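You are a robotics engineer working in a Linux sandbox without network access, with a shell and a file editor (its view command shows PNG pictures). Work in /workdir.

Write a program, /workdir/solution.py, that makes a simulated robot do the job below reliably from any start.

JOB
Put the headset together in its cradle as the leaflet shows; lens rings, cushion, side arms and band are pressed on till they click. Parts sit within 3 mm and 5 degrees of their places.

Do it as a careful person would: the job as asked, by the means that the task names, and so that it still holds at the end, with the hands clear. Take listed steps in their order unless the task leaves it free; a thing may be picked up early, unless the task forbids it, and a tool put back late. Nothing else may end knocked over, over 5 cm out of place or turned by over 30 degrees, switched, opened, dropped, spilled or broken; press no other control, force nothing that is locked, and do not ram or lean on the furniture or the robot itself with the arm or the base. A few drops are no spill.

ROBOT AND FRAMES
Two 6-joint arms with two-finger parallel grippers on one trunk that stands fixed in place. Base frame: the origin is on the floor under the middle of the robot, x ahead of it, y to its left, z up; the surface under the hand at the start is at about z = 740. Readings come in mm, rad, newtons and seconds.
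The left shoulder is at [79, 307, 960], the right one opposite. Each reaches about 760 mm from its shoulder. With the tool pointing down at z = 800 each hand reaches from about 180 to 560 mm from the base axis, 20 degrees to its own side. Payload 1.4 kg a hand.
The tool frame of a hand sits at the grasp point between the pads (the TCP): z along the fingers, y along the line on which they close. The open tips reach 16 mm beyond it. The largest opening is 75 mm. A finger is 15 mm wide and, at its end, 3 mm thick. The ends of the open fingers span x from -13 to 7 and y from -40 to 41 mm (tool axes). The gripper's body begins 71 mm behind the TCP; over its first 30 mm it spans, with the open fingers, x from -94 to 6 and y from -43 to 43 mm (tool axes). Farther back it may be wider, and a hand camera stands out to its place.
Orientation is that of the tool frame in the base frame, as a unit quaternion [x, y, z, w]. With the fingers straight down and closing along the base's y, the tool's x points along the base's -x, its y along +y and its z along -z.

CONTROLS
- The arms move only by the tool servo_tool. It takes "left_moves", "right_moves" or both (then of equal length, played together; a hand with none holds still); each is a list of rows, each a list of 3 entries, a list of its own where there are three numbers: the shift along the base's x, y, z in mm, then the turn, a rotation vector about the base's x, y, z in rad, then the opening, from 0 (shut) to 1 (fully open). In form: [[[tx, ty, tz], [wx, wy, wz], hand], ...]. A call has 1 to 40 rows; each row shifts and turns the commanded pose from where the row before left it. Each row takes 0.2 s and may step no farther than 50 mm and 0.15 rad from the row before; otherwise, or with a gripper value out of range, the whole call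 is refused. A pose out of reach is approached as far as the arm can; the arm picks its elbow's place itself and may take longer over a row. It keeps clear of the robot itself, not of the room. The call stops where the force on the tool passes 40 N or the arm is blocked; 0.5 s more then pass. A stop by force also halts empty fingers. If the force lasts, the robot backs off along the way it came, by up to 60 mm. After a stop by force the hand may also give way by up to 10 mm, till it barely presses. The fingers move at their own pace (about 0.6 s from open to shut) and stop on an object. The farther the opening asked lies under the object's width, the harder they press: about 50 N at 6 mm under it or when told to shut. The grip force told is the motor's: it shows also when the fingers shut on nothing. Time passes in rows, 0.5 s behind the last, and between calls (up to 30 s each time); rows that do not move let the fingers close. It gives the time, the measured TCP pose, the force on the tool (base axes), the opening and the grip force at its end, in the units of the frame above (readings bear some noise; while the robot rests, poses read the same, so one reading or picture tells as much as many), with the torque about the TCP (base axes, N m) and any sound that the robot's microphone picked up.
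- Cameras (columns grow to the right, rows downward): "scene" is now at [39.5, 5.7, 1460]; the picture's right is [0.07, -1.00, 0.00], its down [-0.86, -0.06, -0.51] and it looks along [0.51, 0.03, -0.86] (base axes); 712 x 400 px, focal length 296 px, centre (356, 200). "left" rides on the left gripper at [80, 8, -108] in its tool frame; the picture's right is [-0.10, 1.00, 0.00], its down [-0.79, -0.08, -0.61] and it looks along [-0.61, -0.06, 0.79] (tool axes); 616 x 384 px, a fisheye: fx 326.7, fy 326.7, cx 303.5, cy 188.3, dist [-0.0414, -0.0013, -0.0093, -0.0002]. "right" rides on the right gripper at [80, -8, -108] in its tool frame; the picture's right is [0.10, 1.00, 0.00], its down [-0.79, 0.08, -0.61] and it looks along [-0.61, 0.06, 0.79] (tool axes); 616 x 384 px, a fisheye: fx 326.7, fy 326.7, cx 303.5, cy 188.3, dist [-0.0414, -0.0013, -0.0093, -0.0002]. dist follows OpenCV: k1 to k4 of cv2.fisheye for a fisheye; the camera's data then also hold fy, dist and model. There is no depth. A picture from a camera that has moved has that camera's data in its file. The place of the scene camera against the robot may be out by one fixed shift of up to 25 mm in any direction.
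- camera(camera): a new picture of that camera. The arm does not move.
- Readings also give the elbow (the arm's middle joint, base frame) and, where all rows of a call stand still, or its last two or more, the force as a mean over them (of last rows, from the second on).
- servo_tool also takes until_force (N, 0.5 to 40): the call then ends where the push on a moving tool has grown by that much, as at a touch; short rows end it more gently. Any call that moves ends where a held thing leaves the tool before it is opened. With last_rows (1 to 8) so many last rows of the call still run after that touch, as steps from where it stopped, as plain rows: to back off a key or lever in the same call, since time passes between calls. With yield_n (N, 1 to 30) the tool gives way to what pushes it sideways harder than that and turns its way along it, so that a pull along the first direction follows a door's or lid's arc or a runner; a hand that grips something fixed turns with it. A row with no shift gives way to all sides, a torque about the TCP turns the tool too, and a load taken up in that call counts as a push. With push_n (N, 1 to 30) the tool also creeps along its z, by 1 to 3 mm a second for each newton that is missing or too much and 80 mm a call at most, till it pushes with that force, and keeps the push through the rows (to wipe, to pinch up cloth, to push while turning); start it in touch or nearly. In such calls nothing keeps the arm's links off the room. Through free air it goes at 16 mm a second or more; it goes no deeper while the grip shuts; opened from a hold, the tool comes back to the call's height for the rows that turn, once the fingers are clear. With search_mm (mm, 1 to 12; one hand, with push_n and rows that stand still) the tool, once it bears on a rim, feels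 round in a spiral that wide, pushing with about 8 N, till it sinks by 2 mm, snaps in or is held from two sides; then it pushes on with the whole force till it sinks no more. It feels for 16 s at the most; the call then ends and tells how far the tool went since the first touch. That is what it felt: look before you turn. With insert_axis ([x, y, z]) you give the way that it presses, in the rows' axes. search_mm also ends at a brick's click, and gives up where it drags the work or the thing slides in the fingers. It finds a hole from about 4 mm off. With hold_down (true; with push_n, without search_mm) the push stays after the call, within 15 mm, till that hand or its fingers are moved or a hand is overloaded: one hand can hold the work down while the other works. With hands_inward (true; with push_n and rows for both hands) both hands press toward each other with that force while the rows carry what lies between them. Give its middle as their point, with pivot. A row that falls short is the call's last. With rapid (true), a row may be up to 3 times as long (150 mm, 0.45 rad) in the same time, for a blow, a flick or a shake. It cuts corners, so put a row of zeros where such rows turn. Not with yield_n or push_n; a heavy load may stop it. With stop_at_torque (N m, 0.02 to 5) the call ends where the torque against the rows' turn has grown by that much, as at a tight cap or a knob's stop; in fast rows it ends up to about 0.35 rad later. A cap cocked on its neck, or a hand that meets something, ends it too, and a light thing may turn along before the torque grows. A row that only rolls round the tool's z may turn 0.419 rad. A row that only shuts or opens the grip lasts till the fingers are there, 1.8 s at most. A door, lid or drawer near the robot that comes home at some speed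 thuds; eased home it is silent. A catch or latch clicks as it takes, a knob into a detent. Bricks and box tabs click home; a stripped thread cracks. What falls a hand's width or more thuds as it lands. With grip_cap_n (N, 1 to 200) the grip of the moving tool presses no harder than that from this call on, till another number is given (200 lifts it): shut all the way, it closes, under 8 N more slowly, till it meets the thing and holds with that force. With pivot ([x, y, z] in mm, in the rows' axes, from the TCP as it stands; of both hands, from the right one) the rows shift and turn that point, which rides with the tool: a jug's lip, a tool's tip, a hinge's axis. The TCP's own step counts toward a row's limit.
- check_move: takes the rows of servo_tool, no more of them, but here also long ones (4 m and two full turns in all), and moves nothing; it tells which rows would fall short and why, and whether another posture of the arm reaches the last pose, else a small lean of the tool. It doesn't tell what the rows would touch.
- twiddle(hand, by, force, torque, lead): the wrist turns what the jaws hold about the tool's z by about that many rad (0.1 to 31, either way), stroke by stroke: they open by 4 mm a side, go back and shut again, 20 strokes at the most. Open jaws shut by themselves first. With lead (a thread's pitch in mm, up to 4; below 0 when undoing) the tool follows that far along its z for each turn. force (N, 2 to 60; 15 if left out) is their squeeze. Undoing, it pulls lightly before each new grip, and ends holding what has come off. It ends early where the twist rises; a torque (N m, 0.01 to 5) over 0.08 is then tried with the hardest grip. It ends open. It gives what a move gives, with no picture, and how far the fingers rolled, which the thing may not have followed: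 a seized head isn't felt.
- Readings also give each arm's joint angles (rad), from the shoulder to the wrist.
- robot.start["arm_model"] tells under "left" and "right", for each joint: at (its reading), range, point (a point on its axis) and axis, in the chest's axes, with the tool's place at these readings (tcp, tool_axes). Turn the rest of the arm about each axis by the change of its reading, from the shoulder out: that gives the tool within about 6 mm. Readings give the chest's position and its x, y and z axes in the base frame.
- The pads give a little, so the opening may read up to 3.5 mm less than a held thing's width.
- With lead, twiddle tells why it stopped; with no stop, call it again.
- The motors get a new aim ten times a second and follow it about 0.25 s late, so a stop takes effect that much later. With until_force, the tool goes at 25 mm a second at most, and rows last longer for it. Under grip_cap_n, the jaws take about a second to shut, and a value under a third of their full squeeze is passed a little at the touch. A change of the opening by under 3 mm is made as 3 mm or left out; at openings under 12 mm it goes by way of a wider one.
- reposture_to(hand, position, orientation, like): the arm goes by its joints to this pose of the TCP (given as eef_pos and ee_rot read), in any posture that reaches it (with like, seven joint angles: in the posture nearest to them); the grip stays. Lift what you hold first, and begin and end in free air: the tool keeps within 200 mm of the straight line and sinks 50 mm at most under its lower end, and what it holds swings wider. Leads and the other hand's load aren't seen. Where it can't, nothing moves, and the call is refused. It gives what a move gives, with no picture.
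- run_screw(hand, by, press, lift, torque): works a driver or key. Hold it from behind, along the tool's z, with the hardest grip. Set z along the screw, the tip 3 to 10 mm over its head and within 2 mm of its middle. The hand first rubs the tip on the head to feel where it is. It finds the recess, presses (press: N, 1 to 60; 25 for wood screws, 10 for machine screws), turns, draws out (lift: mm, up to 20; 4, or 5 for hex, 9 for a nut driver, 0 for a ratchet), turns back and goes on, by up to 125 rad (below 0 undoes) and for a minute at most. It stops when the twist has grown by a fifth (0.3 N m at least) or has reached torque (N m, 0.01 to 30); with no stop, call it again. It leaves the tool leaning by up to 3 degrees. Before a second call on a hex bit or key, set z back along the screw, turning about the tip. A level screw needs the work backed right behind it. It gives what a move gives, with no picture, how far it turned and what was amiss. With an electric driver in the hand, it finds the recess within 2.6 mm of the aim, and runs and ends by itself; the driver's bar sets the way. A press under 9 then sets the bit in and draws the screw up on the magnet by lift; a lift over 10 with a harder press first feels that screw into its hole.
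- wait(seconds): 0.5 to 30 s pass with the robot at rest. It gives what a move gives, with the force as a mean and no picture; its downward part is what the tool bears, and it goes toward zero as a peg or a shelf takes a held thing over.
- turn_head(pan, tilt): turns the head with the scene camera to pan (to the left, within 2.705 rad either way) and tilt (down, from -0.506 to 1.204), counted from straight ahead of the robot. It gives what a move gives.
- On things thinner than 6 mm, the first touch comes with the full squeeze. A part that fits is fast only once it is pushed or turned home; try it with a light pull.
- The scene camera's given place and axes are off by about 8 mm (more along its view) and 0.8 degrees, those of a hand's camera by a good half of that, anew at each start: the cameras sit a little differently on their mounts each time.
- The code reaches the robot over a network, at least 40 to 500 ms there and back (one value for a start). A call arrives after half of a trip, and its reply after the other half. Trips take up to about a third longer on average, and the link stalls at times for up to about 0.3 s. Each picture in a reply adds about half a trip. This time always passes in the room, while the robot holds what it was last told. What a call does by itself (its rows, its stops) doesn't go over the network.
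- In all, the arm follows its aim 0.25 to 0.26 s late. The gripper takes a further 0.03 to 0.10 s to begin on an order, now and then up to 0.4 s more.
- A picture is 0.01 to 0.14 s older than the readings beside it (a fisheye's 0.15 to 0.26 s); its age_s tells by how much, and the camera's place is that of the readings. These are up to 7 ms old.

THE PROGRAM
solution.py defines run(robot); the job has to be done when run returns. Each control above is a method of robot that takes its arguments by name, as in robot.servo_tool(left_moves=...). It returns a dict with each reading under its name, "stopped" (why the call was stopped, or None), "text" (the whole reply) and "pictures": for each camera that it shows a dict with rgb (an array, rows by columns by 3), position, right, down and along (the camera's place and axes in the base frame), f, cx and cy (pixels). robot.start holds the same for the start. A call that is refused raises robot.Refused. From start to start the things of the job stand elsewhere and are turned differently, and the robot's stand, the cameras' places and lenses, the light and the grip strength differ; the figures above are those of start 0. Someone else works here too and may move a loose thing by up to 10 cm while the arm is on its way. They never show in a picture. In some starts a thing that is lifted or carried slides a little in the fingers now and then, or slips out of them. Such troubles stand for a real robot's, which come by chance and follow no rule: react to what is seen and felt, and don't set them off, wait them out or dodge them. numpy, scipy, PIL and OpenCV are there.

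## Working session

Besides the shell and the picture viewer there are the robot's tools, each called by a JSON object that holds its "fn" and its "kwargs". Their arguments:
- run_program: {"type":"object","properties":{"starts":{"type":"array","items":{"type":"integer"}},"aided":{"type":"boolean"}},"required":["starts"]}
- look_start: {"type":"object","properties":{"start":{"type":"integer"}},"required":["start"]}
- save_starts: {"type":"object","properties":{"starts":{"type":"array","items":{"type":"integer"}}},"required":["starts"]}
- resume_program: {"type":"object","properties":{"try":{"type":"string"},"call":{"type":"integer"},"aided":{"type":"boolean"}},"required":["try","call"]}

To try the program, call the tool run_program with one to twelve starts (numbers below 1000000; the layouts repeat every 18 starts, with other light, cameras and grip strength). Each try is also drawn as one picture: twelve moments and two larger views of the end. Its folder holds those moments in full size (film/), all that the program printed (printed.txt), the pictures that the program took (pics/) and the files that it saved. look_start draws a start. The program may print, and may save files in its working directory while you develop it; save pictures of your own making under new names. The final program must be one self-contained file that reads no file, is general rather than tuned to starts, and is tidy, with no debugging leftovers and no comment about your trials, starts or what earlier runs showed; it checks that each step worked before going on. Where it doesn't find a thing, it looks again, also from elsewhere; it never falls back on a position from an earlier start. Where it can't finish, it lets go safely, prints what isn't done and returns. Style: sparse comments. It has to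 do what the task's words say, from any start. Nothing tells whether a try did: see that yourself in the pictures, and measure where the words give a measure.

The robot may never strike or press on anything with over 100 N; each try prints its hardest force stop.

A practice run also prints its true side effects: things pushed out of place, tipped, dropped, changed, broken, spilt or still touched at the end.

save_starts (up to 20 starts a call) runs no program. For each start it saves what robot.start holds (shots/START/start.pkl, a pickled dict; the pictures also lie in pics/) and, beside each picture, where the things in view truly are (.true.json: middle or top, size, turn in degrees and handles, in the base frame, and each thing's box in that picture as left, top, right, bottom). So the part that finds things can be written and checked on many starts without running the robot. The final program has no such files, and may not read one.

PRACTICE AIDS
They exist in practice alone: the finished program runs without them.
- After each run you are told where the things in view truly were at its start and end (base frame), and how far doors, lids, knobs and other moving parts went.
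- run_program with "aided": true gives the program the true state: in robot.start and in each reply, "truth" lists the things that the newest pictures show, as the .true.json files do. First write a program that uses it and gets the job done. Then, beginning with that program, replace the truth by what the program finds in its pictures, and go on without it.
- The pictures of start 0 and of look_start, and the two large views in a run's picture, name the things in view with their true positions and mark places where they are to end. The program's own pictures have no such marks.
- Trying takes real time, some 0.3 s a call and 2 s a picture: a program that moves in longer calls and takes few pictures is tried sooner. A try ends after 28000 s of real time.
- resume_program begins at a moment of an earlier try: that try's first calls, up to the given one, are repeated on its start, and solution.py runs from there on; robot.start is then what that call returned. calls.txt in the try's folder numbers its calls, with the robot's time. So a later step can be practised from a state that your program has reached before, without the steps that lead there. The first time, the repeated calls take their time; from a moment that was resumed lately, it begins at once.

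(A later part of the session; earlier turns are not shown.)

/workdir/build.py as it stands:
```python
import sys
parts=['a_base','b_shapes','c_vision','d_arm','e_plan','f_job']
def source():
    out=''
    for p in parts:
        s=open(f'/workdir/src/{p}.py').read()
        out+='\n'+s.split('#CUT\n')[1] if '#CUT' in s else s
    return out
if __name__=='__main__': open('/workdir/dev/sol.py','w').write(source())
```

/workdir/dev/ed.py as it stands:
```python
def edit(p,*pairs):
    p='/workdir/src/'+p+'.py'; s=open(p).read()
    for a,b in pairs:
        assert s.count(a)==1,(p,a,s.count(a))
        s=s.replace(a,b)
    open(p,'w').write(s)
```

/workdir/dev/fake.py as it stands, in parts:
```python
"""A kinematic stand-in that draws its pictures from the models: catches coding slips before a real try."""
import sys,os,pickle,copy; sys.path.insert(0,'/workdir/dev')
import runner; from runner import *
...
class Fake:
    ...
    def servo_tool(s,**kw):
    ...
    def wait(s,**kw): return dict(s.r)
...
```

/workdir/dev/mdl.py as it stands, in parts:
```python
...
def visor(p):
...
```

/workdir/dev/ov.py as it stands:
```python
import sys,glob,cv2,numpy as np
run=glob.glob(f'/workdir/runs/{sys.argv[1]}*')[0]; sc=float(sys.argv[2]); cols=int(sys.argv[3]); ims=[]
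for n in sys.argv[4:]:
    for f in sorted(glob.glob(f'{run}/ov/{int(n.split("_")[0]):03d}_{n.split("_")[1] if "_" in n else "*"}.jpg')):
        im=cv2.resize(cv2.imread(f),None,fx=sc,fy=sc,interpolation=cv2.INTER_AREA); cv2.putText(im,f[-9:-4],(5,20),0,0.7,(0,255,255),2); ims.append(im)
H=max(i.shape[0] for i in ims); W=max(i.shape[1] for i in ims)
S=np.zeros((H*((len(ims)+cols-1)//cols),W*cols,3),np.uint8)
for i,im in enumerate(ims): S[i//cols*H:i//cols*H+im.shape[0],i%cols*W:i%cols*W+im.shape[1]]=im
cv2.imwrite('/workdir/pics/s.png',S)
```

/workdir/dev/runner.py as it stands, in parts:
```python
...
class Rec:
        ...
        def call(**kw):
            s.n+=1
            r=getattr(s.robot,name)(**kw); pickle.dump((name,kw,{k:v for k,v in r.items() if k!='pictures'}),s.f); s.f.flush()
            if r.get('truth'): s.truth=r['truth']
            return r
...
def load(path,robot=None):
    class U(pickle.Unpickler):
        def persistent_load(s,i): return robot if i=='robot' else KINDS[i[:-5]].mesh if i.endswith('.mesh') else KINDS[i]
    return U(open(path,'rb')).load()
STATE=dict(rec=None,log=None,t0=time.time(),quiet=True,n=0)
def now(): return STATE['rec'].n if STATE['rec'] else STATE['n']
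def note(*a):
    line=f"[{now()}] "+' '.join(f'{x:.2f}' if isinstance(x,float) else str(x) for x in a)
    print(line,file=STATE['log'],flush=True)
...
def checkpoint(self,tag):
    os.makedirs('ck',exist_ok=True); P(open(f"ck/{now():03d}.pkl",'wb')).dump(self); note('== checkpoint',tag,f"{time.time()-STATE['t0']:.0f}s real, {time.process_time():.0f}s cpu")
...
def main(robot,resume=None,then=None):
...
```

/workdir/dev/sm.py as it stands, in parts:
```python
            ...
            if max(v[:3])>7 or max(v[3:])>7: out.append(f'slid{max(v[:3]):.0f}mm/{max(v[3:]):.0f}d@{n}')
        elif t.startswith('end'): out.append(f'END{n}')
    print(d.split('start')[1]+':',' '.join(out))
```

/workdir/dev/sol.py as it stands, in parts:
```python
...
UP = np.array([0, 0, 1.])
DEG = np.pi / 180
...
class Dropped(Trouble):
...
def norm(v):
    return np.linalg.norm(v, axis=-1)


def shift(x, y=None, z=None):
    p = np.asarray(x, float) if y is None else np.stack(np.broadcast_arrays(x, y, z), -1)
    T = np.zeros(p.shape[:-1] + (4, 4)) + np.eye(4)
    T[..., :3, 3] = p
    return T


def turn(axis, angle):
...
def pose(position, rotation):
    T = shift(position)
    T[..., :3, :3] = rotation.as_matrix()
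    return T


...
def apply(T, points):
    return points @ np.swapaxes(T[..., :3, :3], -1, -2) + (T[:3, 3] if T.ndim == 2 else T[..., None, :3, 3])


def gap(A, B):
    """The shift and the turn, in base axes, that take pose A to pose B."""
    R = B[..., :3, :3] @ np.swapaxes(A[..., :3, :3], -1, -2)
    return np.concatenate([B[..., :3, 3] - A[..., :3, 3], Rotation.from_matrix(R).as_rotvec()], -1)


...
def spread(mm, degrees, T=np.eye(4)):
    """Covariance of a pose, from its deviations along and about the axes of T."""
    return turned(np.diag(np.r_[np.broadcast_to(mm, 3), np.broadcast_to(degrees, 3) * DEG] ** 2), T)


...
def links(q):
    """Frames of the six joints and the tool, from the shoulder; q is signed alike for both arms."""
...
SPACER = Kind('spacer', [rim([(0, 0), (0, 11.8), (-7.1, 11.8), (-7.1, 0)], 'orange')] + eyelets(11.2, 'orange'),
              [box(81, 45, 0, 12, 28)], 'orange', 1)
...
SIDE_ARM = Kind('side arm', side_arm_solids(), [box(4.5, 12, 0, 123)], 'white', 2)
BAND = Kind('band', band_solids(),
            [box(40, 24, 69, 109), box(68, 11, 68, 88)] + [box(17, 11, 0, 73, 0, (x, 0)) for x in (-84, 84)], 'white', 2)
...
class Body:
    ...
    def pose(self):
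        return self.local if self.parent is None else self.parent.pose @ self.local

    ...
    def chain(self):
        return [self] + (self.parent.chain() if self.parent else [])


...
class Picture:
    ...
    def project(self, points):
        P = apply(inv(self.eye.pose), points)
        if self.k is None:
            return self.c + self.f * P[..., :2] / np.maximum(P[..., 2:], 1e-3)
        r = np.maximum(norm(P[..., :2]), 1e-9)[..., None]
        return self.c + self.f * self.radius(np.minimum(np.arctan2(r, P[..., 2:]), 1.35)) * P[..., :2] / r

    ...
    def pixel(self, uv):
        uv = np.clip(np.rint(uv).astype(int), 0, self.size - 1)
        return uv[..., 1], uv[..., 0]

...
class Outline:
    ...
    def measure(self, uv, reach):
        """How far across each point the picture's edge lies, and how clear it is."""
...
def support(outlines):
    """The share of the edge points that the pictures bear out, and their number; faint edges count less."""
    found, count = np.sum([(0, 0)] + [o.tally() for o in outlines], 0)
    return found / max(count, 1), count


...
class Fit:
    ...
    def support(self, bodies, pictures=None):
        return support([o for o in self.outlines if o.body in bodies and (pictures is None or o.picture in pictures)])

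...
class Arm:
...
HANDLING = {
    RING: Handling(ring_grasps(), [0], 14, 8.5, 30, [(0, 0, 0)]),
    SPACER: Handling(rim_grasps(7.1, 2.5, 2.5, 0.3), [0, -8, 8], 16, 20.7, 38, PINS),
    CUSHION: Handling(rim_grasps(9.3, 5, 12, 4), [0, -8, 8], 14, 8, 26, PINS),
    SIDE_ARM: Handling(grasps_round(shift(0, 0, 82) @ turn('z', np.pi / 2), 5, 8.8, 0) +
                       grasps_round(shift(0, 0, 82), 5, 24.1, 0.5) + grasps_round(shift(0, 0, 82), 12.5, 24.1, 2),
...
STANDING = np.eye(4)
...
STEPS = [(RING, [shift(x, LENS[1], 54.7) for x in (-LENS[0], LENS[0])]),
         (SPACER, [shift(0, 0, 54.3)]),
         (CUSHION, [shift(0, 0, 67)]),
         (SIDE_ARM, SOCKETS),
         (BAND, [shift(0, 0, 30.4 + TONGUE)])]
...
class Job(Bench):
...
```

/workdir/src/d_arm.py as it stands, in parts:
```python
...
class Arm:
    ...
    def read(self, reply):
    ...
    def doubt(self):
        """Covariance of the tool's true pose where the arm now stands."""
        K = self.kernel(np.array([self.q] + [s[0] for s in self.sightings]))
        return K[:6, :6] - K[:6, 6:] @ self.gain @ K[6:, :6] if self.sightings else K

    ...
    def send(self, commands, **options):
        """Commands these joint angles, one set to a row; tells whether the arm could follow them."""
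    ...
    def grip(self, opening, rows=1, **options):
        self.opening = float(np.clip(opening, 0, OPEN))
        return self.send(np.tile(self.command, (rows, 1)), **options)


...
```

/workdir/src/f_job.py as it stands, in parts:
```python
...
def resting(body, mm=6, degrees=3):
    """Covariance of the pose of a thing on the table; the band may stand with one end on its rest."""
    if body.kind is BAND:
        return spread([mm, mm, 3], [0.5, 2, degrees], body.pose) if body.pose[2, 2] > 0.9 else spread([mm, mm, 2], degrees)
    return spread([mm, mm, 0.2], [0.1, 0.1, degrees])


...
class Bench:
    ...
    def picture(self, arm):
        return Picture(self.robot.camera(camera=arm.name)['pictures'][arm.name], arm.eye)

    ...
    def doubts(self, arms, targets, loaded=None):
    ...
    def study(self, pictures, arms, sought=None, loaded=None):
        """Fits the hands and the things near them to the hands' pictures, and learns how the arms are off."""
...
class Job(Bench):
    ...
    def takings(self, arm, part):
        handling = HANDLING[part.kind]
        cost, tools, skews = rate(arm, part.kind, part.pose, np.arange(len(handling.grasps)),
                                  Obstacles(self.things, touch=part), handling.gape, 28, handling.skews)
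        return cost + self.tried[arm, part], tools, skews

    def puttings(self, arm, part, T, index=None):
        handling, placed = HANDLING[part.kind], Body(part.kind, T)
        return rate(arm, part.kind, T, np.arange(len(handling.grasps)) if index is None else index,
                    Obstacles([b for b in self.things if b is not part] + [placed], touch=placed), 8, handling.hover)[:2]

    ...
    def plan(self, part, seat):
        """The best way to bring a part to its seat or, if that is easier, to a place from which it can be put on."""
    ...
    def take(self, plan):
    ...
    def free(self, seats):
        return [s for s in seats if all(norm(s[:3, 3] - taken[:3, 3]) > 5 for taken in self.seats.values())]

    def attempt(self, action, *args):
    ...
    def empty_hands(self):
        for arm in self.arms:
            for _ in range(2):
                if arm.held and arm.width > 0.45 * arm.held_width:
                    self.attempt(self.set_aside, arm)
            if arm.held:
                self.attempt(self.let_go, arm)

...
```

```bash
cd /workdir && ./nv 023_start42 222 'settle|checkpoint|find' | head -60
```

```text
[222] refound band [75.5 -314.7 11.5]
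[224] refound band [-7.8 4.9 5 ]
[224] study {} [0 0 0 0 -0 -0]
[227] refound band [1.5 -2.4 2.7]
[229] refound band [-2.4 4.5 11.9]
[229] study {} [0 0 0 -0 0 -0]
[232] refound band [4.4 2.4 3.7]
[234] refound band [-4.8 0.3 11.1]
[234] study {} [0 0 0 0 0 -0]
[248] refound band [4.5 4.1 0.7]
[250] refound band [-4.6 2.1 11.7]
[250] study {} [0 0 0 0 -0 -0]
[253] TROUBLE the band was not found
[256] refound band [2.4 2.7 10 ]
[256] study {} [0 0 0 -0 -0 -0]
[258] refound band [2.6 1 7.1]
[258] study {} [0 0 0 -0 -0 -0]
[261] refound band [3.4 2.5 3.3]
[263] refound band [-6.3 1.9 8 ]
[263] study {} [0 0 0 0 0 -0]
[266] refound band [4.5 -3.2 5.7]
[268] refound band [-5.4 7.4 11.3]
[268] study {} [0 0 0 -0 0 0]
[271] refound band [5.7 1.2 2.4]
[273] refound band [-6.3 0.4 10.7]
[273] study {} [0 0 0 -0 -0 0]
[287] refound band [0.2 5.9 7.4]
[289] refound band [1.9 0.9 10.5]
[289] study {} [0 0 0 0 -0 -0]
[292] TROUBLE the band was not found
[295] refound band [2.4 1.4 11.9]
[295] study {} [0 0 0 0 -0 -0]
[297] refound band [-0.7 2.9 8.1]
[297] study {} [0.3 -0.7 -4.2 0.5 0.3 -0 ]
[297] TROUBLE no way to take the band
[299] refound band [-1.8 -0.7 5.9]
[299] study {} [0 0 0 0 0 0]
[301] refound band [-0.2 3.1 6.8]
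[301] study {} [0 -0.6 -2.6 0.4 0.1 -0 ]
[301] TROUBLE no way to take the band
[303] refound band [1 -0.5 2 ]
[303] study {} [0 0 0 -0 -0 0]
[305] refound band [0.2 1.8 4.1]
[305] study {} [0 0 0 -0 -0 -0]
[308] refound band [7.6 3.2 5.8]
[310] refound band [-6.6 0.3 6.9]
[310] study {} [0 0 0 -0 0 -0]
[313] refound band [4 -0.4 2.9]
[315] refound band [-2.7 5.8 6.1]
[315] study {} [0 0 0 -0 -0 0]
[318] refound band [6.4 -0.4 1.6]
[320] refound band [-6.9 2.9 6.6]
[320] study {} [0 0 0 -0 -0 -0]
[322] refound band [3.2 -2.8 -1.2]
[324] refound band [-2.1 4.2 4.2]
[324] study {} [0 0 0 -0 -0 -0]
[336] refound band [-1.1 8.2 2 ]
[338] refound band [2.4 -0.8 4.9]
[338] study {} [0 0 0 0 0 -0]
[341] TROUBLE the band was not found
```

```bash
cd /workdir && sed -i "s/elif t.startswith('end')/elif t.startswith('end ')/" dev/sm.py; W=170 ./nv 023_start44 259 'settle|study|find|checkpoint|lean|hunt' | head -48; ./nv 023_start52 54 'settle|study|find|checkpoint|lean' | head -12
```

```text
[259] refound band [-2 -4 -0.5]
[259] band right 4.44 27 0 direct
[262] close 0.85 105.81
[265] at grasp [-0.9 0 -1.1 0 0.2 -0.1] [-1.7, 1.0, -1.0]
[266] width 41.60 42.60 [-0.6 1 -1.3 0.1 0.1 0.3]
[268] lookouts 36 [23 14 2 13] [14.9 15 15.8 16.3]
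[269] watching [0.2 262.8 165.9]
[271] seen [4.8 0.7 51.5 3.2 0.6 -0.9] 0.81/90 0.69/130 blur 1.64 [-1.5 -0.1 1.4 0.3 -2 -0 ]
[277] seen [1.2 -1 32.7 -0 0.1 0.2] 0.78/89 0.54/163 blur 1.29 [0.2 -0.2 -0.2 0.1 -0.1 -0.1]
[281] before [-1.2 -1.1 33 -0.1 0.2 0 ]
[285] seen [8 2.3 29.6 0.7 -2.1 -0.6] 0.80/88 0.55/159 blur 1.75 [-0.1 -0.2 -0 0.1 -0.1 -0.1]
[286] -- again
[291] seen [-1.1 -1 31.3 -0.3 0.5 -0 ] 0.82/88 0.59/148 blur 1.21 [-0.1 0 0.1 0 0 0 ]
[295] before [0.7 -0.2 36.7 -0 -0.5 0.3]
[299] seen [0.5 0.1 21 0.3 0.2 -0.8] 0.79/88 0.68/157 blur 1.97 [0 -0.1 -0.1 0.1 0 -0 ]
[303] seen [-2.1 -0.4 1.5 -0.2 1.3 -1.6] 0.79/88 0.62/179 blur 1.63 [-0.2 0.3 0.2 -0.1 -0 0.1]
[304] -- again
[307] seen [-0.9 0.3 37 0 -0.1 0.8] 0.81/87 0.57/146 blur 1.14 [0.1 -0 -0.1 -0 0 -0 ]
[308] before [-0.6 -0.3 31 -0 0 0 ]
[312] seen [-2.4 -0.5 16.5 -0.1 1.1 -2 ] 0.79/88 0.66/165 blur 1.72 [-0.1 0.3 0.1 -0.1 0 0.1]
[313] -- again
[318] seen [-1.3 -0.1 35.2 0.1 0.3 0 ] 0.77/87 0.60/144 blur 1.16 [0.2 0 -0.2 -0 0 -0.1]
[321] before [-0.2 -0.1 32.7 0.1 0 -0.1]
[325] seen [-2 -0.3 18.8 -0.2 0.8 -1.8] 0.81/87 0.61/158 blur 1.66 [-0.2 -0.2 0.2 0.1 0.1 0 ]
[326] -- again
[330] seen [-2.1 -0.3 35.8 0.1 0.3 0.4] 0.81/87 0.59/144 blur 1.12 [0.1 0.3 -0.1 -0.2 -0.1 0 ]
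[334] before [0.2 0.6 37.6 0 -0.3 0.1]
[338] seen [-1.5 -0.4 23.7 0.1 0.3 -1.4] 0.78/87 0.60/160 blur 1.73 [-0 0.2 0 -0.1 -0 0.1]
[339] -- again
[343] seen [1.5 -0.4 36.6 0.1 -0.5 -0.1] 0.80/87 0.58/142 blur 1.14 [0.2 -0.4 -0.2 0.2 -0 -0.2]
[346] before [-0.1 -0.8 31.5 -0 0.1 -0.2]
[350] seen [-0.5 -0.4 21.2 -0.3 0.6 -1 ] 0.80/87 0.64/157 blur 1.91 [-0.1 0.4 0.2 -0.2 -0 0.1]
[354] seen [-1.6 -0.6 1.6 -0.4 1 -1.5] 0.80/87 0.67/178 blur 1.59 [-0.1 0.1 0.1 -0.1 -0.1 0.1]
[355] -- again
[355] TROUBLE the band would not go on
[361] down [2.1 -1 -1 0.2 -0.5 -0.2] [-0.6, -0.3, 1.2]
[366] refound band [-0.4 1.9 -0.5]
[366] band right 4.25 27 0 direct
[369] close 0.95 101.17
[373] at grasp [-0.6 -0.5 -0.5 -0 0.1 0 ] [0.9, -0.3, 1.5]
[374] width 41.60 42.60 [-0.6 -0.5 -0.5 -0 0.1 0 ]
[376] lookouts 36 [17 25 7 11] [10 11.3 11.9 11.9]
[377] watching [271.1 79.9 123.1]
[379] seen [2.1 -1 46.3 -1 -0.8 0.5] 0.81/78 0.80/167 blur 1.42 [1.8 -0.1 -1.5 0.1 1 -0.1]
[384] seen [-2.4 1.5 31 -0 0.6 0.2] 0.80/82 0.82/174 blur 1.29 [0 0.2 0 -0.1 0 0.1]
[386] before [-0.1 0.4 33.8 0 -0.2 0.1]
[390] seen [0.4 -0 23.4 0.3 -0.1 0.1] 0.81/82 0.87/184 blur 1.58 [0 -0.1 -0 0 -0 -0 ]
[394] seen [0.3 -0.1 1.8 -0.2 -0.3 0.1] 0.75/84 0.74/145 blur 2.30 [-0 0.1 0 -0.1 -0 0 ]
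[56] at grasp [0.1 -0.4 0.6 -0.1 -0.1 0.5] [1.6, 0.5, 0.1]
[57] width 45.20 46.80 [-1.6 -0.2 0.3 -0.4 0.3 0.6]
[59] TROUBLE row 19 steps farther than a row can; nothing moved
[62] hunt lens ring [[0.71, 90.29]] 24.58 24.40
[62] hunt lens ring [[0.71, 90.29]] 24.58 24.06
[65] down [1 -0.7 -0.5 0.1 -0.4 -0.1] [-1.7, -0.5, 3.3]
[70] refound lens ring [3 1.6 -0.8]
[70] lens ring right 4.83 8 0 direct
[73] close 0.89 109.29
[76] at grasp [-0.7 -1.1 -0.5 -0.1 0.3 -0 ] [-2.4, -1.4, 2.2]
[77] width 45.60 46.80 [1.6 0.7 0.8 0.1 -0.3 0 ]
[79] lookouts 35 [13 19 11 1] [-4.6 -4 -3.9 -3.5]
```

```bash
cd /workdir && W=200 ./nv 023_start49 203 'settle|checkpoint|find' | head -12; echo; W=170 ./nv 023_start49 243 'settle|study|find|checkpoint|hunt' | head -42
```

```text
[203] refound slotted block [-1.6 -3.8 0.5]
[203] study {cradle: 0.99/256, visor: 0.88/102, spacer: 0.90/69, cushio: 0.97/185, side a: 0.98/107} [1 3.8 -0.1 0.1 -0.3 0.3]
[203] side arm left 7.74 28 0 direct
[207] study {side a: 0.91/64} [-0.3 -0.3 -3.4 0.1 -0 -0 ]
[207] close 0.12 56.85
[207] TROUBLE the side arm is no longer where it was
[210] refound slotted block [-1 -0.2 -1.9]
[210] study {visor: 0.76/82, spacer: 0.96/92, cushio: 0.93/348, side a: 0.93/91} [0.4 -1 1.1 -0.1 -0.1 -0.1]
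[210] side arm right 5.95 24 0 direct
[213] study {side a: 0.89/95} [0.1 0.2 0.4 -0 -0.1 -0 ]
[213] close 0.90 148.05
[215] at grasp [-1.3 0.1 -0.5 0.2 0.8 -0.4] [-2.5, 0.7, 1.5]

[243] refound slotted block [4.3 0.6 2.9]
[243] side arm left 8.25 28 0 direct
[246] close 0.94 85.44
[248] at grasp [0.4 0.2 -0.4 0.2 0.2 -0 ] [-6.0, 4.4, 1.7]
[249] width 7.90 8.80 [-0.1 -0.9 -0.8 0.1 0.3 0.3]
[251] lookouts 17 [5 2 4 0] [8.3 8.5 9.1 9.2]
[252] watching [274.4 -0.3 188.2]
[254] seen [-2.4 -0.8 75.1 0.1 -0 0.2] 0.69/47 0.93/101 blur 1.87 [-1.3 -0.3 2.3 0.1 -0.2 -0.2]
[255] watching [280.5 -67.8 269.1]
[257] seen [-2.1 -3.2 75.9 -0.4 -0 0.3] 0.69/39 0.86/104 blur 1.67 [-0.5 -0.3 2.2 -0.7 -0.3 -0.3]
[260] seen [-0.8 0.9 30.3 0.9 0.1 0.8] 0.53/63 0.79/60 blur 1.17 [0.3 0.2 -1.6 -0.8 0.4 -0.2]
[262] before [0.1 0.6 28.3 0.5 -0 -0.2]
[266] seen [0 0.2 19.1 -0.1 -0.1 1.4] 0.58/69 0.92/51 blur 1.12 [0.2 0.5 -0.6 -1.6 0 -0.2]
[266] lean 12.10 2 [0 0.2 19.1 -0.1 -0.1 1.4] [-1.3, 0.4, 0.9]
[266] lean 12.10 2 [0 0.2 19.1 -0.1 -0.1 1.4] [-1.3, 0.4, 0.9]
[267] lean 6.52 2 [-0.8 -0.9 13.5 -0.2 0.2 0.3] [-0.8, -0.3, 1.7]
[267] lean 6.52 2 [-0.8 -0.9 13.5 -0.2 0.2 0.3] [-0.8, -0.3, 1.7]
[268] lean 1.32 2 [-0.3 -0 8.3 0 0 0.1] [-1.4, -0.7, 1.0]
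[268] lean 1.32 2 [-0.3 -0 8.3 0 0 0.1] [-1.4, -0.7, 1.0]
[269] lean 0 2 [-0.1 -0.4 4.9 0.1 -0.1 0.2] [-2.5, 1.0, 1.9]
[269] lean 0 2 [-0.1 -0.4 4.9 0.1 -0.1 0.2] [-2.5, 1.0, 1.9]
[272] seen [0.2 0.6 6.1 0.2 -0.1 0.6] 0.65/58 0.81/47 blur 1.13 [-0.4 -0 0.7 -0.2 -0.2 -0.1]
[272] lean 0 2 [0.2 0.6 6.1 0.2 -0.1 0.6] [0.6, 0.2, 2.1]
[272] lean 0 2 [0.2 0.6 6.1 0.2 -0.1 0.6] [0.6, 0.2, 2.1]
[275] seen [0.3 0.5 6 0.1 -0.1 0.4] 0.64/58 0.85/50 blur 1.06 [-0 -0 -0 -0 0 0]
[275] lean 0 5 [0.3 0.5 6 0.1 -0.1 0.4] [-2.5, -0.2, 3.2]
[275] lean 0 2 [0.3 0.5 6 0.1 -0.1 0.4] [-2.5, -0.2, 3.2]
[278] seen [0.2 0.7 5 0.1 -0 0.3] 0.63/56 0.84/48 blur 1.37 [-0 0 -0.1 -0 0.1 0 ]
[278] lean 0 8 [0.2 0.7 5 0.1 -0 0.3] [-0.7, -1.0, 2.8]
[278] lean 0 2 [0.2 0.7 5 0.1 -0 0.3] [-0.7, -1.0, 2.8]
[281] seen [0.3 0.8 0.7 0.1 0 1.1] 0.69/54 0.87/46 blur 1.53 [0 -0 1 -0.9 0.1 -0.2]
[281] lean 0 21 [0.3 0.8 0.7 0.1 0 1.1] [0.9, -0.6, 0.3]
[281] lean 0 0.50 [0.3 0.8 0.7 0.1 0 1.1] [0.9, -0.6, 0.3]
[282] lean 0 27 [1.3 -0.7 -0 -0.5 -0.3 0.7] [1.5, -1.6, -1.7]
[282] lean 0 0.50 [1.3 -0.7 -0 -0.5 -0.3 0.7] [1.5, -1.6, -1.7]
[283] !! left [] stopped in row 15 (left hand): the arm was blocked; the commanded pose is now the measured one 8.40
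[283] lean 0 33 [-5.7 -1.4 -0.8 -1.4 -1.1 0.9] [-9.2, 1.8, 8.9]
[283] lean 0 0.50 [-5.7 -1.4 -0.8 -1.4 -1.1 0.9] [-9.2, 1.8, 8.9]
[284] heard snap
[284] !! left [] stopped in row 12 (left hand): the force on the tool passed its limit at 45 N (the readings are from after the stop); the commanded pose is now the measu
[285] opened [0.2 -1.5 -6 0.7 2 1.1]
[289] refound band [-3.5 3 -0.6]
```

```bash
cd /workdir && W=200 ./nv 023_start50 200 'settle|checkpoint' | head -60 | cut -c1-150; W=200 ./nv 023_start50 274 'settle|checkpoint|find' | head -12
```

```text
[201] find slotted block 0.76 0.50 197 [477.1 -189.1 737.9]
[201] find slotted block 0.76 0.70 179 [478.6 -189.5 738 ]
[201] find slotted block 0.71 0.24 209 [482 -183.4 737.3]
[201] find slotted block 0.71 0.35 211 [482.2 -186.3 738 ]
[201] find slotted block 0.69 0.17 203 [477.8 -185.5 742.1]
[201] find slotted block 0.69 0.17 197 [482.6 -184.6 736.6]
[201] refound slotted block [1.8 0.7 -2 ]
[201] study {visor: 0.68/82, spacer: 0.99/69, cushio: 0.88/175, side a: 0.10/101} [-1.1 2.3 0.2 -0.1 -0.2 0.1]
[203] find slotted block 0.80 0.93 224 [479.3 -189 737.8]
[203] find slotted block 0.80 0.85 225 [480.4 -188.9 736.4]
[203] find slotted block 0.72 0.17 224 [474.9 -185.9 741.2]
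[203] find slotted block 0.72 0.22 210 [476.7 -189.3 737.4]
[203] find slotted block 0.71 0.54 216 [479.4 -191.9 736.1]
[203] find slotted block 0.71 0.66 228 [478.1 -190.3 738.7]
[203] refound slotted block [3.2 -0.5 -2.2]
[203] study {side a: 0.11/108} [0.1 0.6 -1.3 0 -0 0 ]
[206] find slotted block 0.77 0.85 190 [476.1 -187.7 741.8]
[206] find slotted block 0.77 0.85 187 [476.5 -187.6 741.8]
[206] find slotted block 0.71 0.52 240 [480 -182.6 737.7]
[206] find slotted block 0.71 0.87 188 [477.9 -188.1 739.8]
[206] find slotted block 0.70 0.37 139 [620.1 -302.7 741 ]
[206] find slotted block 0.70 0.34 146 [621.1 -300.5 744.9]
[206] refound slotted block [-0.4 2.5 1.8]
[208] find slotted block 0.72 0.74 193 [474.5 -186.3 736.9]
[208] find slotted block 0.72 0.85 188 [475.5 -186 735.9]
[208] find slotted block 0.68 0.16 155 [575.2 -311.9 740.9]
[208] find slotted block 0.68 0.18 128 [567.6 -314.1 726.4]
[208] find slotted block 0.66 0.12 183 [473.1 -181.6 740 ]
[208] find slotted block 0.66 0.21 183 [474.1 -183.6 733.9]
[208] refound slotted block [-1.1 1.6 -4.1]
[208] study {cradle: 0.99/314, visor: 0.63/70, spacer: 0.99/74, cushio: 0.85/316, side a: 0.09/108} [3.2 0.2 1.2 0.1 -0.3 -0.3]
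[211] find slotted block 0.80 0.83 225 [475 -188 740.6]
[211] find slotted block 0.80 0.84 221 [475.7 -187.9 740.4]
[211] find slotted block 0.73 0.44 236 [481.5 -184.1 739.3]
[211] find slotted block 0.73 0.84 222 [476.6 -188.5 738.7]
[211] find slotted block 0.70 0.25 139 [617 -304.6 741.2]
[211] find slotted block 0.70 0.51 155 [621.5 -302.3 741.9]
[211] refound slotted block [-2.2 -1 0.4]
[213] find slotted block 0.70 0.27 199 [481 -181.8 740.2]
[213] find slotted block 0.70 0.85 189 [481.2 -185.6 738.1]
[213] find slotted block 0.68 0.30 147 [582.2 -307.1 740 ]
[213] find slotted block 0.68 0.33 141 [585.1 -309.7 734.5]
[213] find slotted block 0.68 0.11 197 [481 -179.3 739.5]
[213] find slotted block 0.68 0.20 199 [482 -185.1 741 ]
[213] refound slotted block [5.4 2.3 -1.9]
[213] study {cradle: 0.98/311, visor: 0.64/76, spacer: 0.97/76, cushio: 0.89/338, side a: 0.08/109} [-0.6 0.2 -1.1 -0 0.2 0.2]
[216] find slotted block 0.75 0.85 202 [476.3 -187.7 742.2]
[216] find slotted block 0.75 0.86 199 [477.7 -188.3 740.4]
[216] find slotted block 0.68 0.48 145 [618 -306.9 739.5]
[216] find slotted block 0.68 0.52 152 [620.2 -304.9 743.2]
[216] find slotted block 0.66 0.57 237 [475.5 -183.4 741.1]
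[216] find slotted block 0.66 0.84 206 [476 -187.7 743 ]
[216] refound slotted block [-0.5 -1.4 0.4]
[218] find slotted block 0.71 0.84 188 [480.7 -186.1 737.4]
[218] find slotted block 0.71 0.84 188 [480.9 -186.1 737.4]
[218] find slotted block 0.70 0.15 198 [481.5 -179.3 740.5]
[218] find slotted block 0.70 0.44 193 [483.9 -183.6 735.7]
[218] find slotted block 0.68 0.15 190 [485.2 -178.9 738 ]
[218] find slotted block 0.68 0.26 196 [482.8 -184.7 738 ]
[218] refound slotted block [3.2 2.1 -2.6]
[274] refound band [0.5 -5.1 -1.3]
[274] study {} [0.2 0.4 0.4 0.1 0 -0 ]
[274] band right 6.91 55 0 direct
[277] hunt band [[0.53, 163.3]] 0.62 -3.55
[277] study {} [-0.6 -0.8 -0 -0 0.2 0.1]
[277] close 0.53 163.30
[277] TROUBLE the band is no longer where it was
[279] refound band [-1.3 -2.3 -0.9]
[279] study {} [0 -0.1 0.3 0 -0.1 -0 ]
[279] band right 7.19 95 0 direct
[282] study {} [-0.1 -1 0.6 -0.2 -0.1 -0 ]
[282] close 0.76 218.44
```

```bash
cd /workdir && python3 dev/ov.py 023_start50 0.5 2 203 213 244 277 && cp pics/s.png pics/s1.png && python3 dev/ov.py 023_start49 0.5 2 203 207; W=200 ./nv 023_start50 239 'settle|checkpoint' | head -22 | cut -c1-150
```

```text
[239] TROUBLE the side arm was not found
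[242] find slotted block 0.72 0.82 192 [478.5 -186.6 737.8]
[242] find slotted block 0.72 0.83 191 [478.6 -186.7 737.8]
[242] find slotted block 0.69 0.17 186 [483.4 -178.8 740.7]
[242] find slotted block 0.69 0.17 164 [482.3 -181 734.2]
[242] find slotted block 0.68 0.24 186 [577.6 -306.4 739.6]
[242] find slotted block 0.68 0.35 180 [576 -315 722.3]
[242] refound slotted block [0.4 0.1 -2.2]
[242] study {cradle: 0.97/311, visor: 0.67/74, spacer: 0.99/75, cushio: 0.87/329, side a: 0.10/109} [0.3 0.4 0.4 0.1 -0 0 ]
[244] find slotted block 0.81 0.94 216 [481.1 -186.9 737.7]
[244] find slotted block 0.81 0.90 217 [481.6 -186.8 737.1]
[244] find slotted block 0.74 0.17 224 [476.7 -184.8 741.6]
[244] find slotted block 0.74 0.20 199 [479 -186.8 737.3]
[244] find slotted block 0.67 0.23 194 [577.9 -311.4 738.3]
[244] find slotted block 0.67 0.32 187 [568.5 -314.1 731.1]
[244] refound slotted block [2.9 -0.1 -2.3]
[244] study {side a: 0.78/107} [0.1 0.3 0.6 -0 0.2 0 ]
[244] side arm right 3.07 25 0 direct
[247] study {side a: 0.47/75} [0.2 0 -0.2 -0.2 0 0 ]
[247] close 0.77 175.92
[249] at grasp [0.4 0.7 -0 0.5 -0.1 0 ] [0.7, -0.7, 2.6]
[250] width 8.10 8.80 [-0.9 0.6 -1.1 0.4 0.3 0 ]
```

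View /workdir/pics/s1.png

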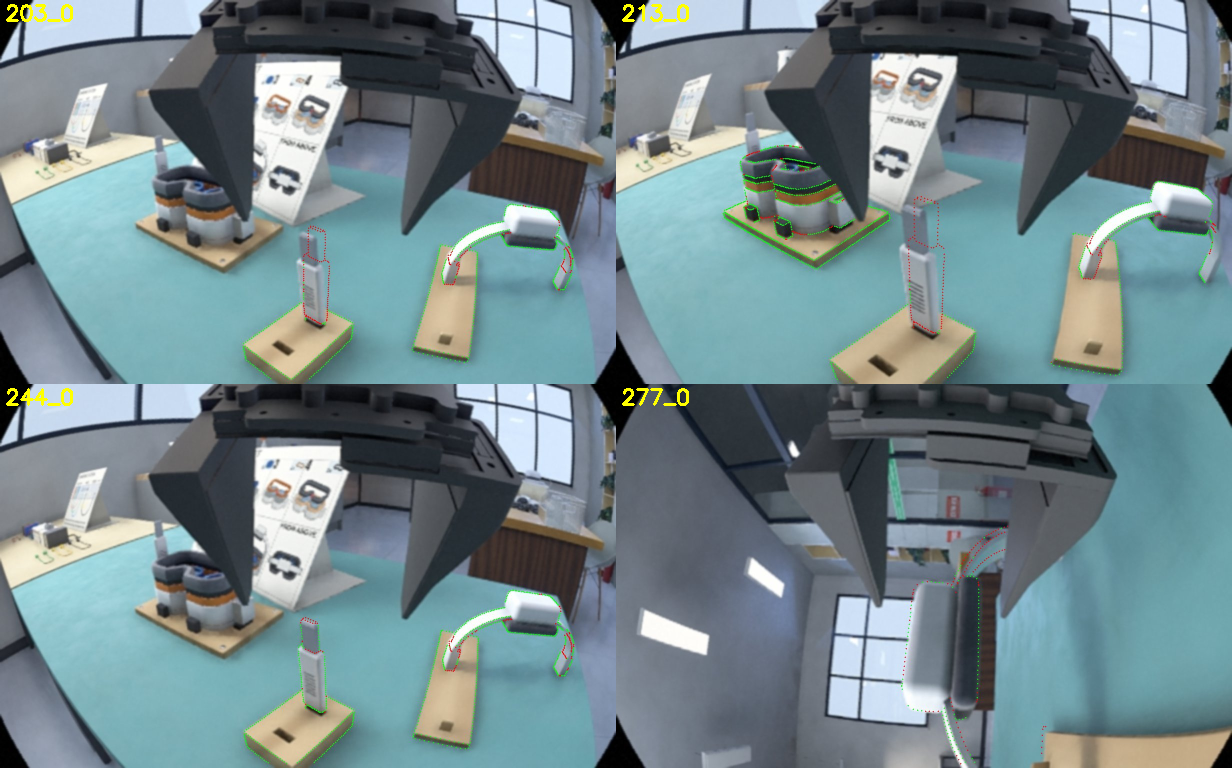

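View /workdir/pics/s.png

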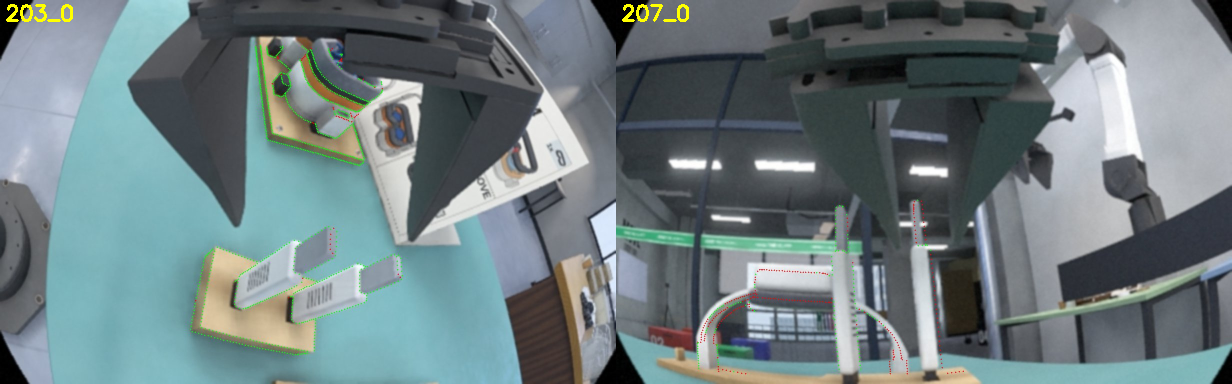

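```bash
cd /workdir && ls runs/023_start42/ck runs/023_start42/st | tr '\n' ' '; cat dev/restudy.py; cat dev/fake.py | head -60; cat > /tmp/t.py <<'E'
import sys; sys.path.insert(0,'/workdir/dev')
from runner import *
STATE['log']=sys.stdout
job=load('/workdir/runs/023_start42/ck/297.pkl')
part=[b for b in job.things if b.kind is BAND][0]
print(part.pose)
for arm in job.arms:
    c=job.takings(arm,part)[0]; s=job.puttings(arm,part,job.visor.pose@STEPS[-1][1][0])[0]
    print(arm.name,[(i,round(c[i],1)) for i in np.flatnonzero(np.isfinite(c))]); print('  seat',[(i,round(s[i],1)) for i in np.flatnonzero(np.isfinite(s))])
E
python3 /tmp/t.py
```

```text
runs/023_start42/ck: 022.pkl 031.pkl 046.pkl 059.pkl 073.pkl 085.pkl 109.pkl 120.pkl 138.pkl 150.pkl 172.pkl 182.pkl 201.pkl 212.pkl 215.pkl 253.pkl 292.pkl 297.pkl 301.pkl 341.pkl  runs/023_start42/st: 008.pkl 010.pkl 012.pkl 017.pkl 019.pkl 021.pkl 024.pkl 027.pkl 035.pkl 038.pkl 043.pkl 049.pkl 051.pkl 054.pkl 063.pkl 066.pkl 070.pkl 076.pkl 079.pkl 089.pkl 092.pkl 100.pkl 104.pkl 109.pkl 112.pkl 115.pkl 124.pkl 127.pkl 135.pkl 141.pkl 144.pkl 154.pkl 157.pkl 165.pkl 169.pkl 175.pkl 178.pkl 186.pkl 189.pkl 194.pkl 198.pkl 204.pkl 207.pkl 224.pkl 229.pkl 234.pkl 250.pkl 256.pkl 258.pkl 263.pkl 268.pkl 273.pkl 289.pkl 295.pkl 297.pkl 299.pkl 301.pkl 303.pkl 305.pkl 310.pkl 315.pkl 320.pkl 324.pkl 338.pkl 344.pkl 346.pkl 351.pkl 356.pkl 361.pkl 365.pkl 379.pkl # restudy.py RUN call... : run the present study on dumped moments
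import sys,glob; sys.path.insert(0,'/workdir/dev')
from runner import *
run=glob.glob(f'/workdir/runs/{sys.argv[1]}*')[0]; os.chdir(run)
for c in map(int,sys.argv[2:]):
    job,name,a,k=load(f'st/{c:03d}.pkl'); STATE['n']=c; t=time.time()
    arm=a[1][0]; part=arm.held; b=part and part.local
    fit=job.study(*a,**k)
    if part: note('  =>',part.kind.name,gap(job.visor.pose,part.pose)/[1,1,1,DEG,DEG,DEG],'in hand',gap(b,part.local)/[1,1,1,DEG,DEG,DEG],'blur',fit.blur(part,HANDLING[part.kind].guides,job.visor),f'{time.time()-t:.1f}s')
"""A kinematic stand-in that draws its pictures from the models: catches coding slips before a real try."""
import sys,os,pickle,copy; sys.path.insert(0,'/workdir/dev')
import runner; from runner import *
from tv import survey
class Fake:
    class Refused(Exception): pass
    def __init__(s,n):
        s.start=pickle.load(open(f'/workdir/shots/{n}/start.pkl','rb')); s.r=dict(s.start); s.n=n; s.T={}; s.w=8
    def servo_tool(s,**kw):
        for arm in JOB[0].arms:
            h=arm.name; s.T.setdefault(h,links(arm.q)[-1])
            for a,b,g in kw.get(h+'_moves',[]):
                assert norm(np.array(a))<=50 and norm(np.array(b))<=0.15,(a,b)
                s.T[h]=nudge(s.T[h],np.r_[a,b]); s.r[h+'_width']=max(g*75,s.w*(g==0))
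            if h+'_moves' in kw:
                q=joints(s.T[h])
                s.r[h+'_joint angles']=np.insert(q*[-arm.sign,1,1,1,arm.sign,arm.sign]+[0,0,0,0,np.pi/2,0],2,0).tolist()
        s.r['text']=''; s.r['heard']='snap' if s.press else None; s.press=False; s.r['stopped']=None; return dict(s.r)
    press=False
    def turn_head(s,**kw): return dict(s.r)
    def wait(s,**kw): return dict(s.r)
    def camera(s,camera):
        if camera=='scene': return dict(pictures=dict(scene=survey(s.n)['pic']))
        arm=JOB[0].arms[camera=='right']
        d=dict(s.start['pictures'][camera]); p=Picture(d,Body(None,arm.tool.pose@MOUNT[camera])); scene=JOB[0].scene()
        uv=np.stack(np.meshgrid(np.arange(616.),np.arange(384.)),-1).reshape(-1,2)
        depth,ow,fa=[np.concatenate(x) for x in zip(*[cast(p.eye.pose[:3,3],r,scene) for r in np.array_split(p.rays(uv),12)])]
        col=np.zeros((len(uv),3))+PAINT_RGB[0]
        for k,b in enumerate(scene): col[ow==k]=PAINT_RGB[b.mesh.paint[fa[ow==k]]]*(0.75+0.25*b.mesh.N[fa[ow==k]]@b.pose[2,:3])[:,None]
        d['rgb']=col.reshape(384,616,3).astype(np.uint8); return dict(pictures={camera:d})
JOB=[]; init=Job.__init__
def hook(self,robot): JOB.append(self); init(self,robot)
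Job.__init__=hook
take=Job.take
def take2(self,plan): self.robot.robot.w=HANDLING[plan.part.kind].widths[plan.grasp]; self.robot.robot.press=False; take(self,plan)
Job.take=take2
press=Fitting.press
def press2(self): self.bench.robot.robot.press=self.clicks; return press(self)
Fitting.press=press2
Arm.leaning=lambda s,T,force,point: s.aim(T)
sol.DRAG[:]=0
if __name__=='__main__':
    os.makedirs(f'/workdir/runs/fake{sys.argv[1]}',exist_ok=True); os.chdir(f'/workdir/runs/fake{sys.argv[1]}'); main(Fake(int(sys.argv[1])))
    P(open('final.pkl','wb')).dump(JOB[0])
[[  -1.     0.     0.1  588.9]
 [   0.1   -0.     1.  -572.2]
 [   0.     1.     0.   753.5]
 [   0.     0.     0.     1. ]]
left []
  seat [(12, 2.3), (13, 2.1), (14, 2.5), (24, 2.8), (25, 1.6), (26, 1.3), (27, 1.3), (28, 1.6), (29, 2.6), (40, 2.2), (52, 1.8), (53, 1.1), (54, 0.9), (55, 0.9), (56, 1.0), (57, 1.2), (64, 2.2), (93, 1.2), (94, 1.0), (95, 1.3)]
right []
  seat [(13, 2.7), (25, 2.9), (26, 1.6), (27, 1.4), (28, 1.5), (29, 2.5), (51, 2.4), (52, 1.5), (53, 1.2), (54, 1.1), (55, 0.9), (56, 0.9), (57, 0.9), (58, 1.5), (74, 1.4), (75, 1.5), (76, 1.6), (77, 1.8), (90, 1.2), (91, 0.9), (92, 0.8), (93, 0.8), (94, 0.9), (95, 1.0), (96, 1.1), (97, 1.2), (98, 1.4), (99, 1.5), (100, 1.6), (101, 1.8)]
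```

```bash
cd /workdir && cat > /tmp/e2.py <<'E'
import sys; sys.path.insert(0,'/workdir/dev')
from ed import edit
edit('d_arm',
('''        for i in range(0, len(commands), 40):
            T = links''','''        way = np.vstack([self.command, commands])
        steps = gap(links(way[:-1])[-1], links(way[1:])[-1])
        splits = np.maximum(norm(steps[:, :3]) / 47, norm(steps[:, 3:]) / 0.14).astype(int) + 1
        commands = np.vstack([np.linspace(a, b, n + 1)[1:] for a, b, n in zip(way, way[1:], splits)])
        for i in range(0, len(commands), 40):
            T = links'''))
edit('c_vision',
('''        unshaded = norm(''','''        self.colour = np.where(own[0, :, None], colour[0], colour[1])[seen]
        unshaded = norm('''),
('''        for name in ('points', 'across', 'step', 'open', 'outward', 'density', 'contrast'):''',
 '''        for name in ('points', 'across', 'step', 'open', 'outward', 'density', 'colour', 'contrast'):'''),
('''        offset, weight = self.measure(self.picture.project(apply(self.body.pose, self.points)), 2)
        return self.contrast @ ((np.abs(offset) < 1) * np.minimum(1, 2 * weight)), self.contrast.sum()
''','''        uv = self.picture.project(apply(self.body.pose, self.points))
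        offset, weight = self.measure(uv, 2)
        behind = self.picture.image[self.picture.pixel(uv + 3 * self.outward[:, None] * self.across)]
        contrast = np.minimum(self.contrast, np.where(self.open, np.maximum(norm(behind - self.colour) / 70, 0.25), 1))
        return contrast @ ((np.abs(offset) < 1) * np.minimum(1, 2 * weight)), contrast.sum()
'''))
edit('f_job',
('''        BAND: [STANDING, shift(0, 0, 19.5) @ turn('x', 80.5 * DEG) @ shift(0, 0, -54)]}''',
 '''        BAND: [STANDING] + [shift(0, 0, z) @ turn('x', a * DEG) @ shift(0, 0, -54) for z, a in ((19.5, 80.5), (23.5, 90))]}'''),
('''                doubt[b] = spread(0.4, [0.8, 0.8, 1.5])''','''                doubt[b] = spread(0.4, [1.2, 2, 1.5] if b.kind is SIDE_ARM else [0.8, 0.8, 1.5], b.pose)'''),
('''        hunts += [(b, 2 * doubt[b], pictures, [b]) for b in sought or ()]''',
 '''        hunts += [(b, 2 * doubt[b], pictures, [x for x in targets if b in x.chain()]) for b in sought or ()]'''),
('''    def view(self, arm, points''','''    def examine(self, part, arm, picture):
        """Studies a picture with an eye on a loose part, and on the block that it may stand in."""
        bodies = [b for b in part.chain()[::-1] if b not in (self.cradle, self.visor)]
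        return self.study([picture], [arm], self.doubts([], bodies))

    def view(self, arm, points'''),
('''        return self.study([picture], [arm]).support([part])[0] > 0.55''','''        return self.examine(part, arm, picture).support([part])[0] > 0.55'''),
('''        body = part.chain()[-1]
        fit = self.study([self.picture(arm)], [arm], {} if body is self.cradle else {body: resting(body)})
        note('  close', *fit.support([part, body]))
        if fit.support([part, body])[0] < 0.55:''','''        share = self.examine(part, arm, self.picture(arm)).support([part, part.chain()[-1]])[0]
        note('  close', share)
        if share < 0.55:'''),
('''            if not seen or beside > 3.5 or height''','''            if not seen or beside > (3.5 if height > self.engage - 6 else 6) or height'''))
E
python3 /tmp/e2.py && python3 build.py && cat >> dev/runner.py <<'E'
def drops(seed,times=1,kinds=None):
    """practice only: lets each part go once while it is carried"""
    rng=np.random.default_rng(seed); send=Arm.send; take=Job.take; count=defaultdict(int); st=dict(left=None)
    def take2(self,plan):
        st['left']=None; take(self,plan)
        if count[plan.part]<times and (kinds is None or plan.part.kind in kinds):
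            count[plan.part]+=1; st['left']=int(rng.integers(6,22))
    def send2(self,commands,**options):
        if self.held and st['left'] is not None:
            if len(commands)<=st['left']: st['left']-=len(commands)
            else:
                n=st['left']; st['left']=None; held=self.held; self.held=None
                T=links(np.vstack([self.command,commands[:n+2]]))[-1]
                rows=[[e[:3].tolist(),e[3:].tolist(),0 if i<n else min(1,(self.width+16)/75)] for i,e in enumerate(gap(T[:-1],T[1:]))]
                self.read(self.robot.servo_tool(**{self.name+'_moves':rows})); self.command=commands[:n+2][-1]
                send(self,np.tile(self.command,(2,1))) if False else None
                self.robot.wait(seconds=1); self.grip(0); self.held=held
                note('DROP',held.kind.name,held.pose[:3,3],self.width)
                if self.width<0.45*self.held_width: raise Dropped(f'the {held.kind.name} was let go')
                return send(self,commands[n+2:],**options) if len(commands)>n+2 else True
        return send(self,commands,**options)
    Job.take=take2; Arm.send=send2
def onward():
    """practice only: goes on with the next step when one has failed"""
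    def work(self):
        for kind,seats in STEPS:
            lost=0
            for _ in range(3*len(seats)+3):
                if self.free(seats) and lost<2:
                    self.checkpoint('next'); n=now()
                    if not self.attempt(self.fit_next,kind,self.free(seats)):
                        lost+=not any(a.held for a in self.arms) and now()-n>25; self.empty_hands()
            if self.free(seats) and kind in (SPACER,SIDE_ARM): note('GAVE UP',kind.name); break
    Job.work=work
E
cat > dev/wrapper_drop.py <<'E'
import sys; sys.path.insert(0,'/workdir/dev')
import runner
def run(robot):
    runner.drops(int(1000*abs(robot.start['left_eef_pos'][0]))+SEED); runner.onward(); runner.main(robot)
SEED=1
E
cat > dev/rest2.py <<'E'
# rest2.py RUN call... : examine again
import sys,glob; sys.path.insert(0,'/workdir/dev')
from runner import *
run=glob.glob(f'/workdir/runs/{sys.argv[1]}*')[0]; os.chdir(run); STATE['log']=sys.stdout
for c in map(int,sys.argv[2:]):
    job,name,a,k=load(f'st/{c:03d}.pkl'); STATE['n']=c
    p=a[0][0]; arm=a[1][0]
    part=min([b for b in job.things if b.kind in HANDLING and b not in job.seats],key=lambda b:norm(b.middle-arm.tool.pose[:3,3]))
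    if b:=[b for b in job.things if b.kind is SIDE_ARM and b not in job.seats]: part=min(b,key=lambda b:norm(b.middle-arm.tool.pose[:3,3]))
    fit=job.examine(part,arm,p); print(' =>',part.kind.name,fit.support([part]),gap(np.eye(4),part.local)/[1,1,1,DEG,DEG,DEG])
E
python3 dev/rest2.py 023_start50 201 203 208 213 247 277 | cut -c1-170; python3 dev/rest2.py 023_start49 207| cut -c1-170
```

```text
[201]      hunt slotted block [[0.56, 187.01]] 26.99 27.48
[201]      hunt side arm [[0.12, 95.61]] 27.48 34.75
[201]   study {'visor': '0.68/82', 'spacer': '0.99/69', 'cushio': '0.89/172', 'side a': '0.86/95'} [-1.1  2.4  0.2 -0.1 -0.2  0.1]
 => side arm (0.8682599869544352, 95.84550853474512) [-23.    0.6   6.1   0.2   5.4   1.2]
[203]   study {'side a': '0.98/105'} [ 0.1  0.6 -0.7  0.   0.   0. ]
 => side arm (0.9785202070995849, 105.14434982251306) [-22.8   0.4   6.2   0.1   5.2  -0.3]
[208]      hunt side arm [[0.55, 98.33]] 44.58 48.61
[208]   study {'cradle': '0.99/312', 'visor': '0.63/72', 'spacer': '0.99/74', 'cushio': '0.86/318', 'side a': '0.94/101'} [ 3.2  0.2  1.3  0.1 -0.3 -0.3]
 => side arm (0.9428500117464572, 101.99142416618812) [-22.9   0.5   6.1   0.    5.4   0.1]
[213]      hunt slotted block [[0.52, 179.46]] 40.50 47.89
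[213]   study {'cradle': '0.98/311', 'visor': '0.64/76', 'spacer': '0.97/76', 'cushio': '0.89/338', 'side a': '0.82/101'} [-0.5  0.2 -1.2  0.   0.2  0.2]
 => side arm (0.8243861215134378, 101.93699915347365) [-22.5   0.7   6.    1.1   4.1  -1.2]
[247]      hunt side arm [[0.52, 62.91]] 6.97 9.73
[247]   study {'side a': '0.85/68'} [ 0.2  0.1 -0.3 -0.2  0.   0. ]
 => side arm (0.8521026221653104, 68.73485671895057) [-23.2   0.5   5.8   1.5   5.3   1.1]
[277]      hunt band [[0.18, 119.85]] -3.48 -0.96
[277]   study {} [ 0.4 -0.5  0.7 -0.  -0.1 -0.1]
 => band (0.21876514871527084, 120.48580755586764) [ 686.2 -392.2  743.8    2.    -1.6  107.7]
[207]      hunt slotted block [[0.61, 93.72]] 0.91 9.35
[207]   study {'side a': '0.56/58'} [-0.4  0.2 -4.4  0.9  0.  -0. ]
 => side arm (0.8834019774377634, 57.49954936583718) [-22.5   0.4   6.4  -0.3   0.1  -0.7]
```

```bash
cd /workdir && cp runs/023_start50/ov/277_0.jpg /tmp/new277.jpg; python3 dev/ov.py 023_start50 0.8 1 277
```

```text
(no output)
```

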